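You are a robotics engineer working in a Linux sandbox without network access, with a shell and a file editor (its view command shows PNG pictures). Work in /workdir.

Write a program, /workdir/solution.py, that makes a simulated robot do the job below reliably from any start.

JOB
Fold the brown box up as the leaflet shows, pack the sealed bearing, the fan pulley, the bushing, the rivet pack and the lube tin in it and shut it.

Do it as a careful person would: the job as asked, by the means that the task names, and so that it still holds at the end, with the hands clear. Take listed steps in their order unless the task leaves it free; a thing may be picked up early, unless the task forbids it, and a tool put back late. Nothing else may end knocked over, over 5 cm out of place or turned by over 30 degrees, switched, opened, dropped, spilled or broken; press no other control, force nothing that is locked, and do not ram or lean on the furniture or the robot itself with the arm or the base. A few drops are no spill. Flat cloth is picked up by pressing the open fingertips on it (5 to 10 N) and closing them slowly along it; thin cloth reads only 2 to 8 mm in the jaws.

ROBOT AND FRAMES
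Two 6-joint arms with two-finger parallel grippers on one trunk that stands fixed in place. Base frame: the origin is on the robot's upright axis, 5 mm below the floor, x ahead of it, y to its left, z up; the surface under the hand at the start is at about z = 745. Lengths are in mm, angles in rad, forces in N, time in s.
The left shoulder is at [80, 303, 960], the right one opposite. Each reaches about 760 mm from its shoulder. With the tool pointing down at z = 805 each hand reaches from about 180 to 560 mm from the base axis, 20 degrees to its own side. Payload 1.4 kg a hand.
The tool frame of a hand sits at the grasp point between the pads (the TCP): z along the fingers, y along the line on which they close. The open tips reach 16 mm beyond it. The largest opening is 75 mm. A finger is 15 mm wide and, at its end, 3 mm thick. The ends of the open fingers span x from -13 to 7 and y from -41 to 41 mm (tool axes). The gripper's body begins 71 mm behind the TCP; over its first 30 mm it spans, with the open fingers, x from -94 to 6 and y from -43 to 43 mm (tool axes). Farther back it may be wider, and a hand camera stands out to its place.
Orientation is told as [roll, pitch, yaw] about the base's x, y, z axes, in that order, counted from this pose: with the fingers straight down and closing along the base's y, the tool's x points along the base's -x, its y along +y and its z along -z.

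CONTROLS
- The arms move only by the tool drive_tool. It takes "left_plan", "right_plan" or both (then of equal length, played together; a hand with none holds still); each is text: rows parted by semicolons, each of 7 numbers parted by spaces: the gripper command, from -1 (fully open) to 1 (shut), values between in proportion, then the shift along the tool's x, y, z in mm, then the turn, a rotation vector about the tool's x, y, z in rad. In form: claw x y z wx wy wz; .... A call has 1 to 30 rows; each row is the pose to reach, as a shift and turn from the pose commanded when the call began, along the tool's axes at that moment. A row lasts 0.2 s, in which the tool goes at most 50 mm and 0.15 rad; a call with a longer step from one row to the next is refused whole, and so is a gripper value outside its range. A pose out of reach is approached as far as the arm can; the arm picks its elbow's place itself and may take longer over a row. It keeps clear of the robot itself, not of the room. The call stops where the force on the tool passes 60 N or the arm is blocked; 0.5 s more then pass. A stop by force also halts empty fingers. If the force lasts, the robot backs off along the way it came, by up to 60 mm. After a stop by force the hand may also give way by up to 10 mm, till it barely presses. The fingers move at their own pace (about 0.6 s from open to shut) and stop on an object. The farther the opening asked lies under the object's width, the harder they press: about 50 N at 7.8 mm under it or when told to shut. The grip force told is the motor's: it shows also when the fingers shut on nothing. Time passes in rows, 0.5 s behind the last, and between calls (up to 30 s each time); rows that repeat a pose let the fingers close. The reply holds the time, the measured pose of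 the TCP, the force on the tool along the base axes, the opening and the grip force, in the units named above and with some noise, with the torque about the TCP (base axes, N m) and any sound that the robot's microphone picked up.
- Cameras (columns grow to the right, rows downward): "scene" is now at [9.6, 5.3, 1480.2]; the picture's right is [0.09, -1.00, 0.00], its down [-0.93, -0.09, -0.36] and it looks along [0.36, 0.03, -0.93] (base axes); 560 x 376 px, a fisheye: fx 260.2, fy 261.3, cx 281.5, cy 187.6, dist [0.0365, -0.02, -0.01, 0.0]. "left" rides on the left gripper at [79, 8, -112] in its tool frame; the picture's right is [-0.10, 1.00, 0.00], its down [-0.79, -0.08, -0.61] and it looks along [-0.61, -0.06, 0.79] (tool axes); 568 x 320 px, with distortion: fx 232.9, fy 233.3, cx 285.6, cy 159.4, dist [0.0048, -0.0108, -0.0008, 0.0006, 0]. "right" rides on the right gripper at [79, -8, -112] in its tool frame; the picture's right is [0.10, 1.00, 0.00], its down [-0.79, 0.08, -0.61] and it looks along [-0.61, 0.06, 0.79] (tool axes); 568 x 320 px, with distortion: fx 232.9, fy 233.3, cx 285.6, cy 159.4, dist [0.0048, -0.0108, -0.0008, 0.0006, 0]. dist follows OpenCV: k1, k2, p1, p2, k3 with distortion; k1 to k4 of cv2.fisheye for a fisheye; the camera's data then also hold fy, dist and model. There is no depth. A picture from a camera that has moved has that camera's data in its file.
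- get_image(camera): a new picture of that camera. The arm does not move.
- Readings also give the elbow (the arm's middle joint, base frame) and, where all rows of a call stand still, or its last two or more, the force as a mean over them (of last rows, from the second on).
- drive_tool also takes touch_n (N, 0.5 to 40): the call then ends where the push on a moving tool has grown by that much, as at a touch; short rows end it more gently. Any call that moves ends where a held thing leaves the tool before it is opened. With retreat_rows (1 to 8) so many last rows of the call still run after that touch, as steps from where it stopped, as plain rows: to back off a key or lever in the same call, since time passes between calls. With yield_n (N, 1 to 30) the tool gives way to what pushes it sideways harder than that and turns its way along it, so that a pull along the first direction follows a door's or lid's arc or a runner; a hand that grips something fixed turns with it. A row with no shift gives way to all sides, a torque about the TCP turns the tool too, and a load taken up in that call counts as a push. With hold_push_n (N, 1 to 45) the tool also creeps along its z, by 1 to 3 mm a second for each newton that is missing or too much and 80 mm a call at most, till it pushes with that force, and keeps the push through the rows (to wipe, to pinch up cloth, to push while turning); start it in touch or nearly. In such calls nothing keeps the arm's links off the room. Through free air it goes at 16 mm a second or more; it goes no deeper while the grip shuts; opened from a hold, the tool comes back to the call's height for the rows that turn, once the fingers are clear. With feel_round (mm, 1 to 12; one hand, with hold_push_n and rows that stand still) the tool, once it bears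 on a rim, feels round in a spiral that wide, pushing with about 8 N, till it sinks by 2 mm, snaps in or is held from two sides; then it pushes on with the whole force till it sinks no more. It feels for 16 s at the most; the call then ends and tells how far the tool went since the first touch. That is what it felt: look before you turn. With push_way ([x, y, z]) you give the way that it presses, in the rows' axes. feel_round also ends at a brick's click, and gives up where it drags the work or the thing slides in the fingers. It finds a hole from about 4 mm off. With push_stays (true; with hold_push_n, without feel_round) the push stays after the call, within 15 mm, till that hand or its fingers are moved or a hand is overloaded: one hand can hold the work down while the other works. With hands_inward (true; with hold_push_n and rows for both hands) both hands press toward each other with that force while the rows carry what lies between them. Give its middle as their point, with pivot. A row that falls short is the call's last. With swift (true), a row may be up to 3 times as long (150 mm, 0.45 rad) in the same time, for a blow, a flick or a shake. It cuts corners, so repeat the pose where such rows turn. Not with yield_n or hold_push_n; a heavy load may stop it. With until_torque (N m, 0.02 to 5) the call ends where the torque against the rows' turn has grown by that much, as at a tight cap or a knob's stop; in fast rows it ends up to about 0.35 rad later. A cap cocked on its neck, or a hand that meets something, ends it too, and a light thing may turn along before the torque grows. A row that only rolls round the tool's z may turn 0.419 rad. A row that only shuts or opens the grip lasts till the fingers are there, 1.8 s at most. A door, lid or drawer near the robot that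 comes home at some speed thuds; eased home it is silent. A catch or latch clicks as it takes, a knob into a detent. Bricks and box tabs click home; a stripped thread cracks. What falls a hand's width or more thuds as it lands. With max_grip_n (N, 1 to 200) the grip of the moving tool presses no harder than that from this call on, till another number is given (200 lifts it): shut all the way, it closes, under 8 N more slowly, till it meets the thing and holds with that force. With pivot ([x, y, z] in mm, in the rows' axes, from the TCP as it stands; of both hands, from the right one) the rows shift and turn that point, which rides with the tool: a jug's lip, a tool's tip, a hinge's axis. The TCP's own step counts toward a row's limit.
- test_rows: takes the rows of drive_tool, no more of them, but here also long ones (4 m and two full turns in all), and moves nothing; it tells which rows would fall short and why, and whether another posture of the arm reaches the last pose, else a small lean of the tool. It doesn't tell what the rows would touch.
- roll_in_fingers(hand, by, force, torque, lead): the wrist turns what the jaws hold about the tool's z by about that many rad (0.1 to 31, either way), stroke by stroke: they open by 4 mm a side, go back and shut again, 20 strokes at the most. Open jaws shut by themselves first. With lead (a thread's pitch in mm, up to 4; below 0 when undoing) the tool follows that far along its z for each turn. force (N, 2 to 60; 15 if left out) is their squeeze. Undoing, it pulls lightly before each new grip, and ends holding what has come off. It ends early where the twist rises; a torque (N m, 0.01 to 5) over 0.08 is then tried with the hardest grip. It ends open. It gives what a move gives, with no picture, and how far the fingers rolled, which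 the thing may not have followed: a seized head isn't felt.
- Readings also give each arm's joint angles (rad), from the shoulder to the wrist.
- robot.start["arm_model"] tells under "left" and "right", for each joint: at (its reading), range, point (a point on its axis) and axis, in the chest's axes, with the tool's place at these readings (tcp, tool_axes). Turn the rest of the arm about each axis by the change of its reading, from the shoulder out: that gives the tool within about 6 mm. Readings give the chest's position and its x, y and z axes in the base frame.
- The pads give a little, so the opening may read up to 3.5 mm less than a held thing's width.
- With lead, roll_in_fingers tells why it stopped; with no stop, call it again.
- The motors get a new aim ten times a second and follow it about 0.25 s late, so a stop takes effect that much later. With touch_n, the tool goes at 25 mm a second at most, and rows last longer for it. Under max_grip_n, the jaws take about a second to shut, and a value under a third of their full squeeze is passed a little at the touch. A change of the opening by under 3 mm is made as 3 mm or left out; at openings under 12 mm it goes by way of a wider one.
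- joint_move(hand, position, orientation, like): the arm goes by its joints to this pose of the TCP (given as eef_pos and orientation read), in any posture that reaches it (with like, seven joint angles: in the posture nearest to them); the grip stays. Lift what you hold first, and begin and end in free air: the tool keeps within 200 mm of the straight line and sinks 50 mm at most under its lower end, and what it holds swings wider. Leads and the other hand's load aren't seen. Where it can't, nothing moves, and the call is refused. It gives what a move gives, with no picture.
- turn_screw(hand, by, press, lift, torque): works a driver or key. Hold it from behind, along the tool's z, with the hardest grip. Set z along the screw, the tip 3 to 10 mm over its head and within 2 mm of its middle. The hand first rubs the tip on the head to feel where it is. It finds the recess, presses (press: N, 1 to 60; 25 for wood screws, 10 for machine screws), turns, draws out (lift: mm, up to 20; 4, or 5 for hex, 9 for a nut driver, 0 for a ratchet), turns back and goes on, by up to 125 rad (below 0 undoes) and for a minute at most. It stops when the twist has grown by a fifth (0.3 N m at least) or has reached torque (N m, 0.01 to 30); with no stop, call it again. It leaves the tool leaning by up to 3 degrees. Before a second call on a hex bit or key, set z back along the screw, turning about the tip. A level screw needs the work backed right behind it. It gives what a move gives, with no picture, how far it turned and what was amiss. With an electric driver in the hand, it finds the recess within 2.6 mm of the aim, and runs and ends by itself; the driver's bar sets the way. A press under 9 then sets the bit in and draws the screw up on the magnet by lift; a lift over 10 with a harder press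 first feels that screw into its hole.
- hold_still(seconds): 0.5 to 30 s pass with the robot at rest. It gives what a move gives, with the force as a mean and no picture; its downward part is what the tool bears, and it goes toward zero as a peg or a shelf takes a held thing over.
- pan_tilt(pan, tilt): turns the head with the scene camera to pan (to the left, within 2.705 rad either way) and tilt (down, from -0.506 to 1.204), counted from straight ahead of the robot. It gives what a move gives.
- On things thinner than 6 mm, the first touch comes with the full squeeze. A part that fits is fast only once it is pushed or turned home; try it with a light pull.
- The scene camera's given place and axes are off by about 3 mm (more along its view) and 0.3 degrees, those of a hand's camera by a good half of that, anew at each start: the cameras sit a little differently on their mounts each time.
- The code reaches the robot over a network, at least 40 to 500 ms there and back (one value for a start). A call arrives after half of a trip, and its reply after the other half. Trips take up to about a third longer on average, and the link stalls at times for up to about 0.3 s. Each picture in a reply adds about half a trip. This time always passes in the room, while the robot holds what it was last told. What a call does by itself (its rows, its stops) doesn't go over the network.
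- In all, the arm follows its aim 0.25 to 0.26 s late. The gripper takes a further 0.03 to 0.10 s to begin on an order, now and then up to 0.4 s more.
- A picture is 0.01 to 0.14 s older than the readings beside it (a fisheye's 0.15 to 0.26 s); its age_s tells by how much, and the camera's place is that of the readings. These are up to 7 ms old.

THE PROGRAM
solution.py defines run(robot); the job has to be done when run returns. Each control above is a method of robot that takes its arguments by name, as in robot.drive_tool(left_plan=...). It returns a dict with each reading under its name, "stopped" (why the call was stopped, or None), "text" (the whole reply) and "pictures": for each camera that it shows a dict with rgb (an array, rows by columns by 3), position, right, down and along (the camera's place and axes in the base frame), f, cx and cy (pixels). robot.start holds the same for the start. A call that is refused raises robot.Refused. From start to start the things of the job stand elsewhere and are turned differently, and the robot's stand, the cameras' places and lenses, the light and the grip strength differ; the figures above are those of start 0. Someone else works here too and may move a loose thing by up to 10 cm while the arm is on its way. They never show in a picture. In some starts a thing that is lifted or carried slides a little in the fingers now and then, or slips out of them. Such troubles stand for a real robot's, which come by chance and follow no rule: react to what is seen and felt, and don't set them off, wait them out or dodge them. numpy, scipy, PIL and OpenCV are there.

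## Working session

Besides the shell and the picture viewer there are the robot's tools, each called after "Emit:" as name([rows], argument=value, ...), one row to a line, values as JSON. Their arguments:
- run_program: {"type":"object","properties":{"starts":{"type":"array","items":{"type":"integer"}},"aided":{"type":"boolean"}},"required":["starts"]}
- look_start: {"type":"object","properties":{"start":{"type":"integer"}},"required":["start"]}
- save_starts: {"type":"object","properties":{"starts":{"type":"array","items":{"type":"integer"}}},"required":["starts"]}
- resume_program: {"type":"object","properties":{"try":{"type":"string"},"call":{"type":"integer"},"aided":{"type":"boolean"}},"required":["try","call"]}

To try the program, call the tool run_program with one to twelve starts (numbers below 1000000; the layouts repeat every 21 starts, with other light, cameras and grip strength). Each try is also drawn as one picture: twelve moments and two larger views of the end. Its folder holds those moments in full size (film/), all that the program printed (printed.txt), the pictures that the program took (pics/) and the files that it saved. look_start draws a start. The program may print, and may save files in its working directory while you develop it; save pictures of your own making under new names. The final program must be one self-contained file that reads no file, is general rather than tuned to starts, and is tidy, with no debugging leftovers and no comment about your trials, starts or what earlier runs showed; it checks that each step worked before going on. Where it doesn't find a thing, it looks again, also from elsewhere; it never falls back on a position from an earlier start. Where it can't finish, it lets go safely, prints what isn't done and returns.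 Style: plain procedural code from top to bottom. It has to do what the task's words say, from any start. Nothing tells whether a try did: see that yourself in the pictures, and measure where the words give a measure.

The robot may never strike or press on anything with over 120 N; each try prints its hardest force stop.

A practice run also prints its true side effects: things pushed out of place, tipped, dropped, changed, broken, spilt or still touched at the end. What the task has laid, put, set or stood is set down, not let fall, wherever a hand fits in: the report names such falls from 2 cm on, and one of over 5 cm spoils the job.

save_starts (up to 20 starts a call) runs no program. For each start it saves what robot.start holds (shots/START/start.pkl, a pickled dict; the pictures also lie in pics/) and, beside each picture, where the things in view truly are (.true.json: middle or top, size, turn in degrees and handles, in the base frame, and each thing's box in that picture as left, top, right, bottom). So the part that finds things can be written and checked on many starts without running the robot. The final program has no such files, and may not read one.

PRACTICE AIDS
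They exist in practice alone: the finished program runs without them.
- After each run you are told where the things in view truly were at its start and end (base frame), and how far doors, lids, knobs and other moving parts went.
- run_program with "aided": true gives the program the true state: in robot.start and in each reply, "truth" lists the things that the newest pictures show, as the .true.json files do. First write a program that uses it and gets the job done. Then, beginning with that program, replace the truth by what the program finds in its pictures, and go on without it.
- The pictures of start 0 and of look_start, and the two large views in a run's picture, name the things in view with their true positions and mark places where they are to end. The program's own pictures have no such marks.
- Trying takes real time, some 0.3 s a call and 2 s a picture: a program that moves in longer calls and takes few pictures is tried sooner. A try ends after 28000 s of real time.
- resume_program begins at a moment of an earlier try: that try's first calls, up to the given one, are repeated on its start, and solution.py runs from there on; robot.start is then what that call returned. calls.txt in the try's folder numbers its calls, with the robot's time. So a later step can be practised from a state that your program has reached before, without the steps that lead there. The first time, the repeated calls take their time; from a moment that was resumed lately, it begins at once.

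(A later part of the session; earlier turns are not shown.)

View /tmp/m130_open.png

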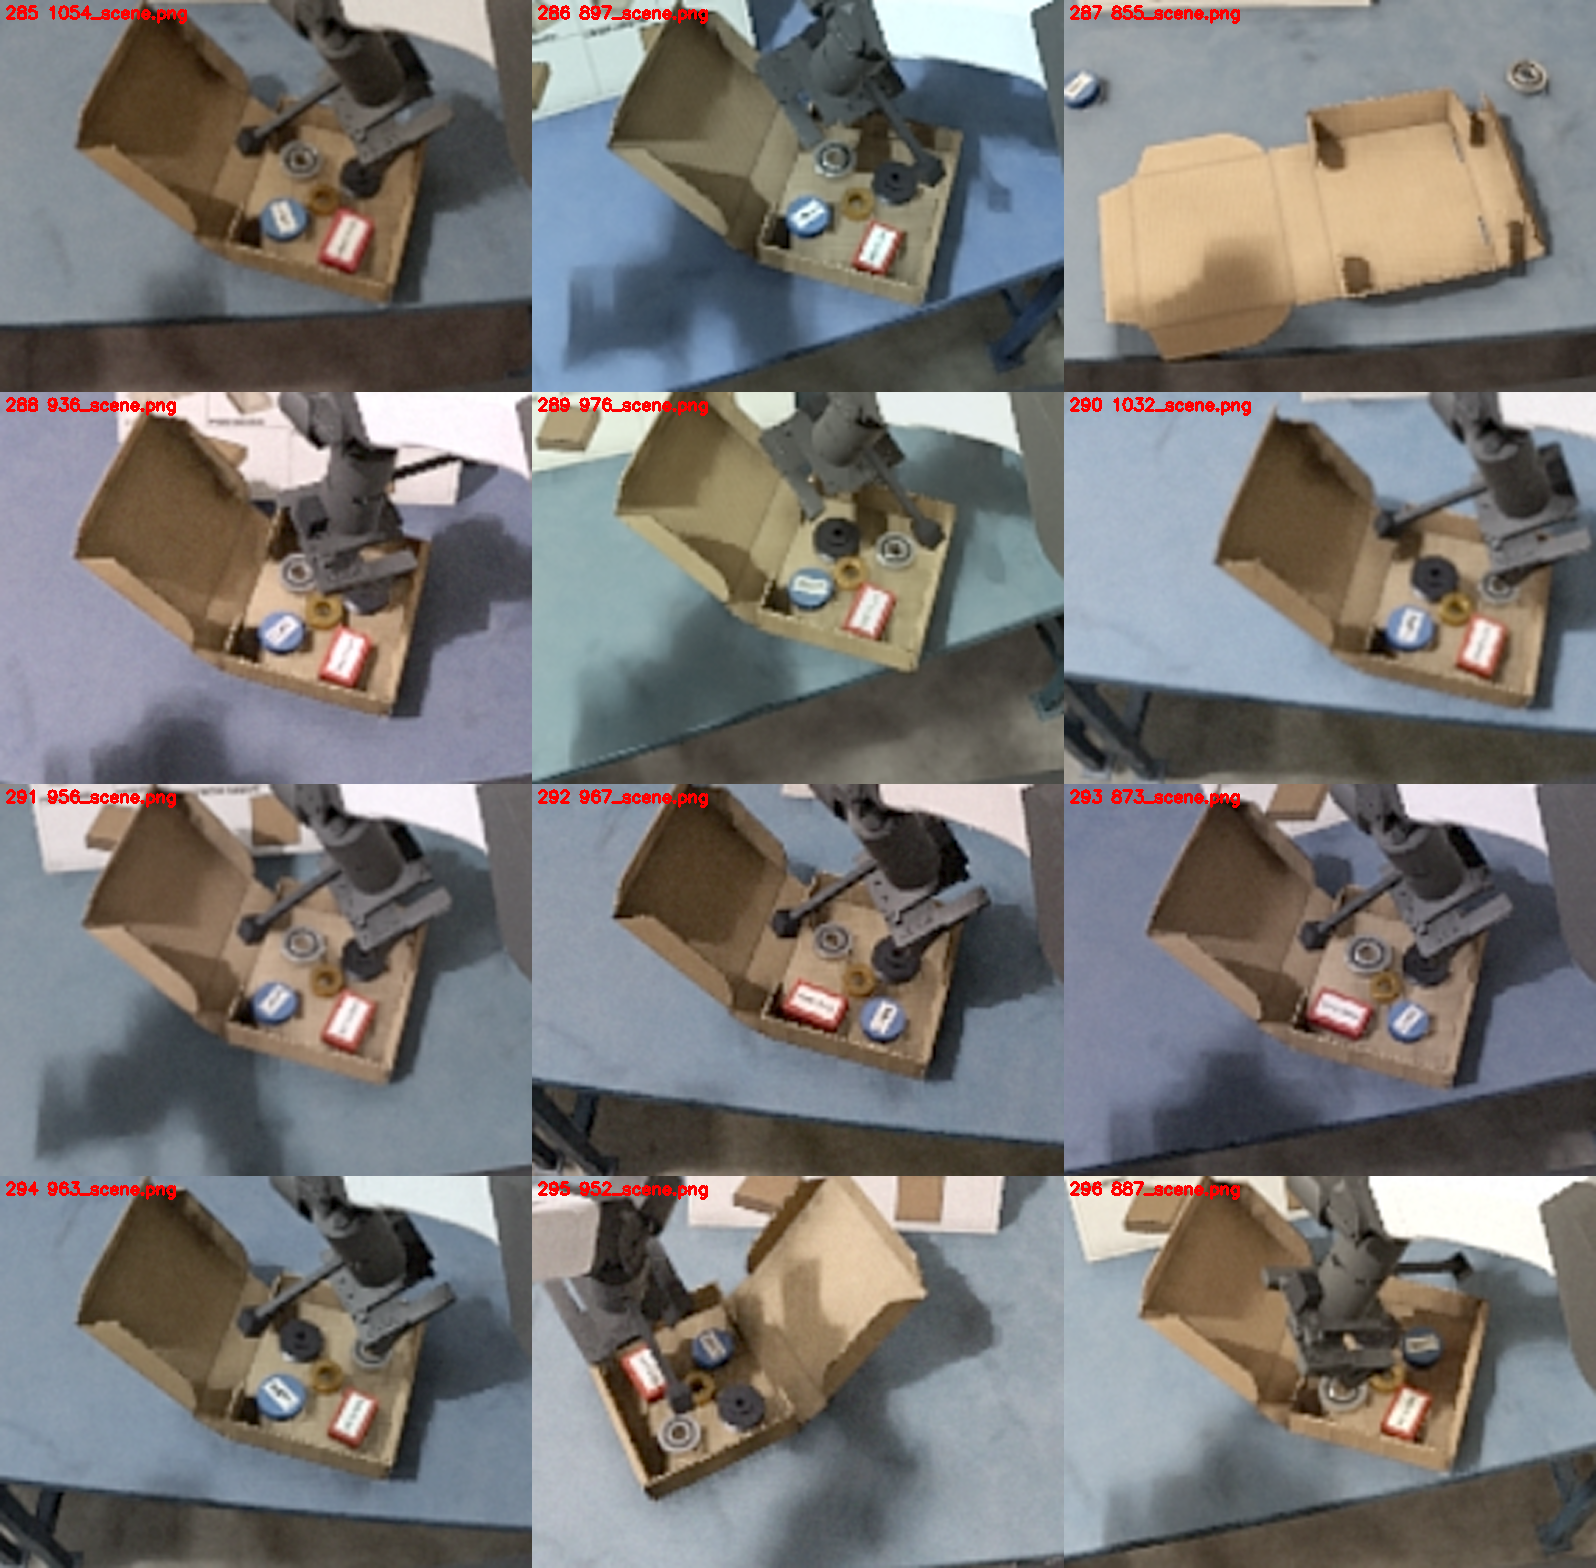

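View /tmp/m130_end.png

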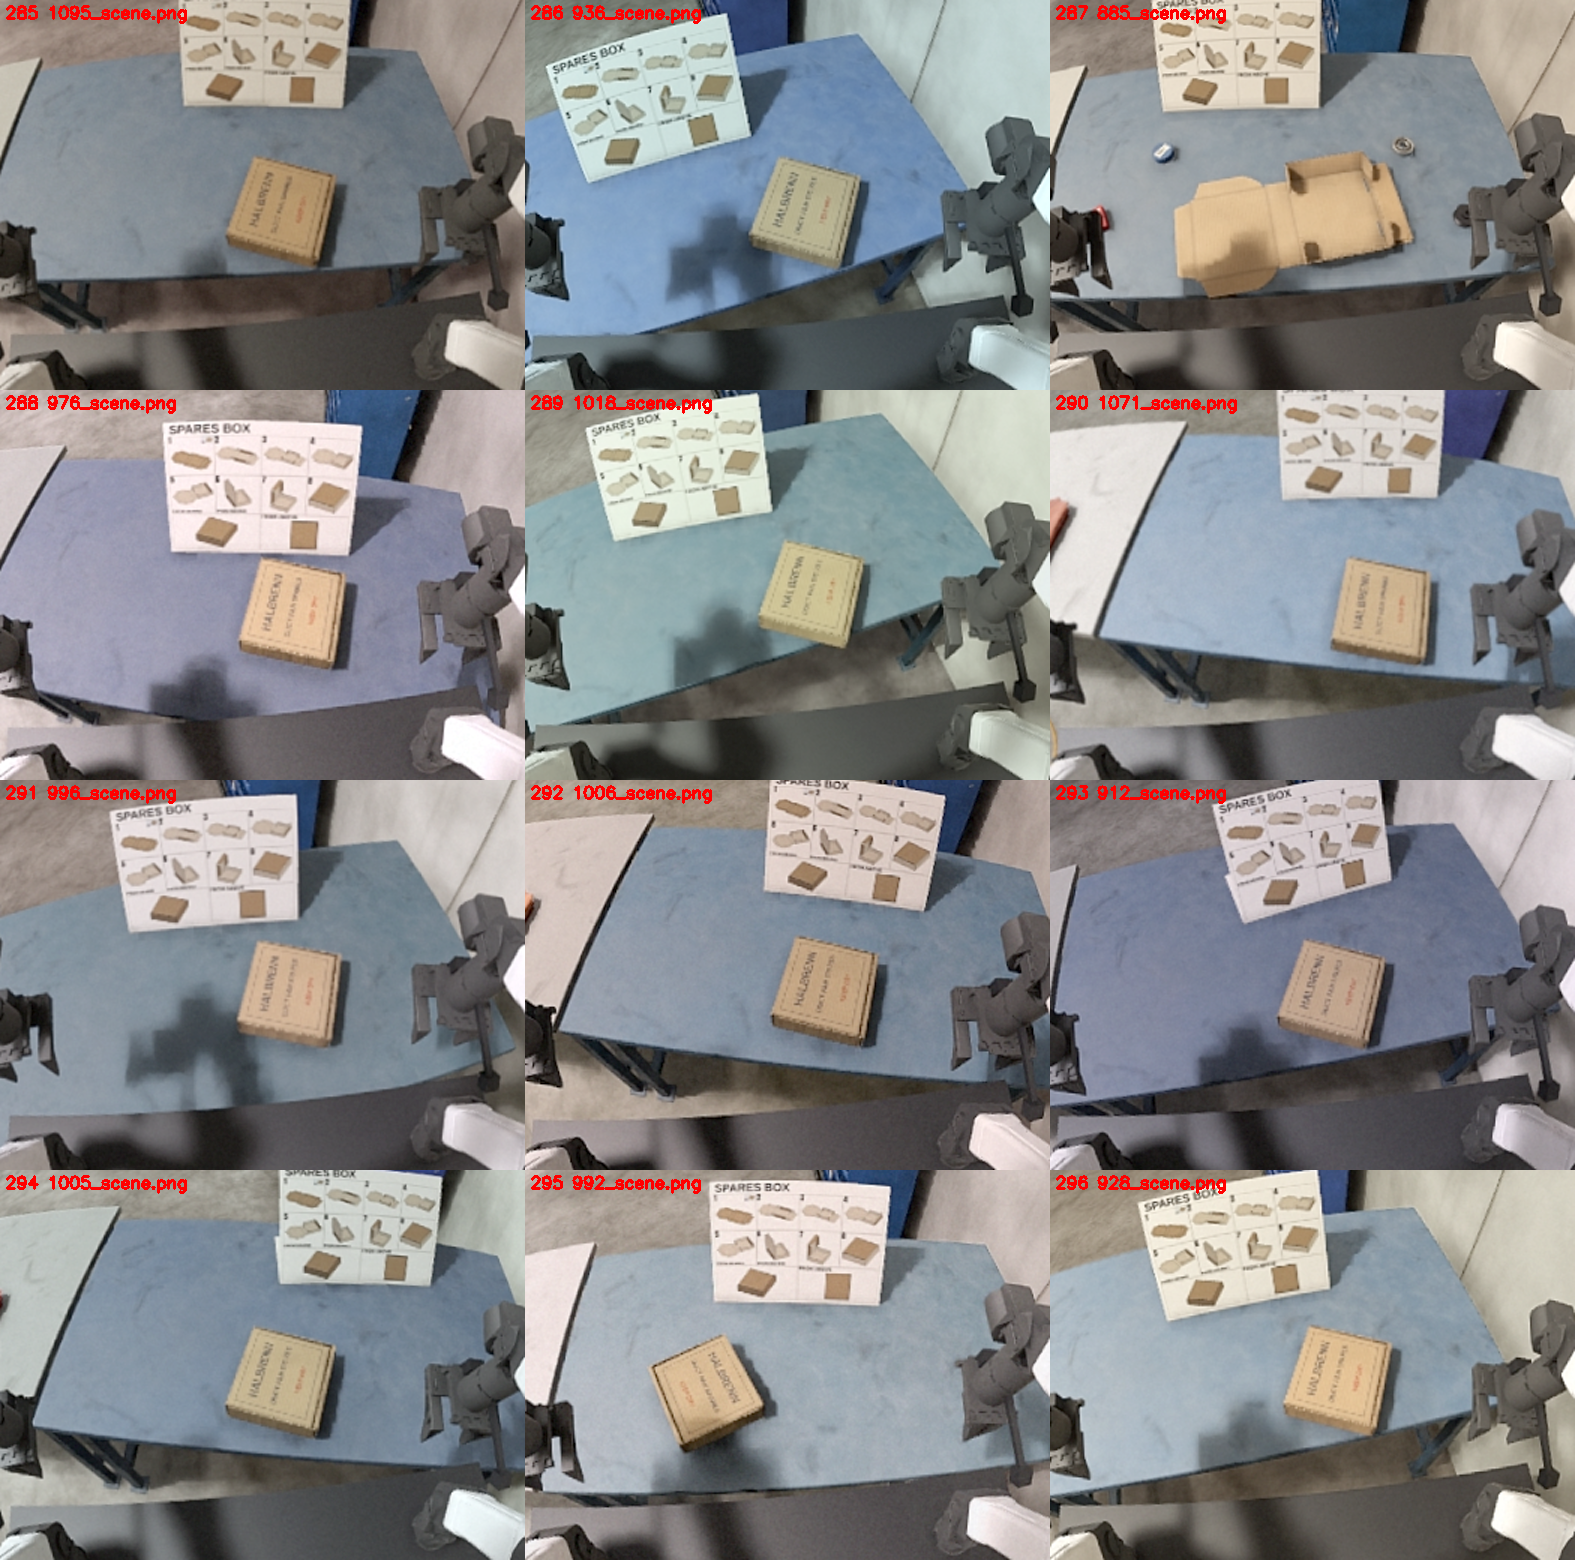

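```bash
cd /workdir && python - <<'E'
import glob, os, cv2, numpy as np
fs=sorted(glob.glob('runs/130_start296/pics/*_scene.png'), key=lambda f:int(os.path.basename(f).split('_')[0]))
t=[cv2.resize(cv2.imread(f)[110:250,180:370],None,fx=3,fy=3,interpolation=cv2.INTER_CUBIC) for f in fs[-4:-2]]
cv2.imwrite('/tmp/m296.png',np.hstack(t))
E
cmp solution.py runs/130_start296/solution.py && echo "tested file = final file"
```

```text
tested file = final file
```

View /tmp/m296.png

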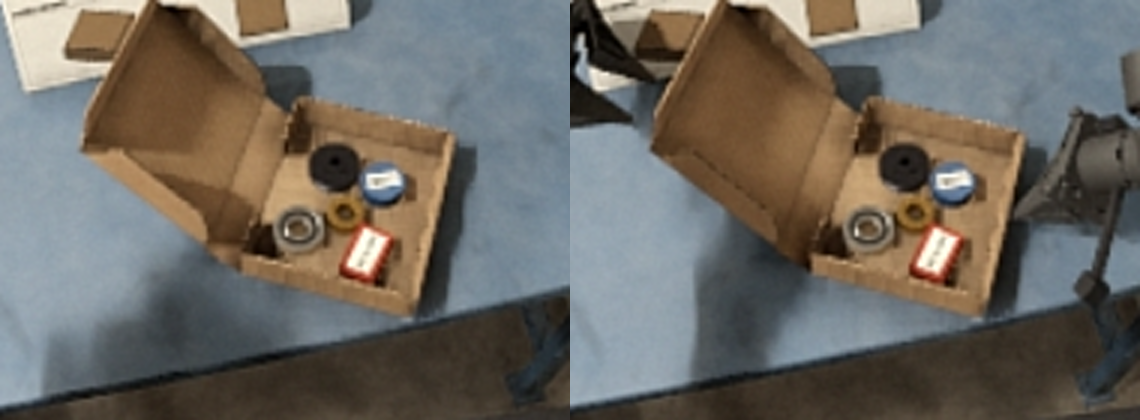

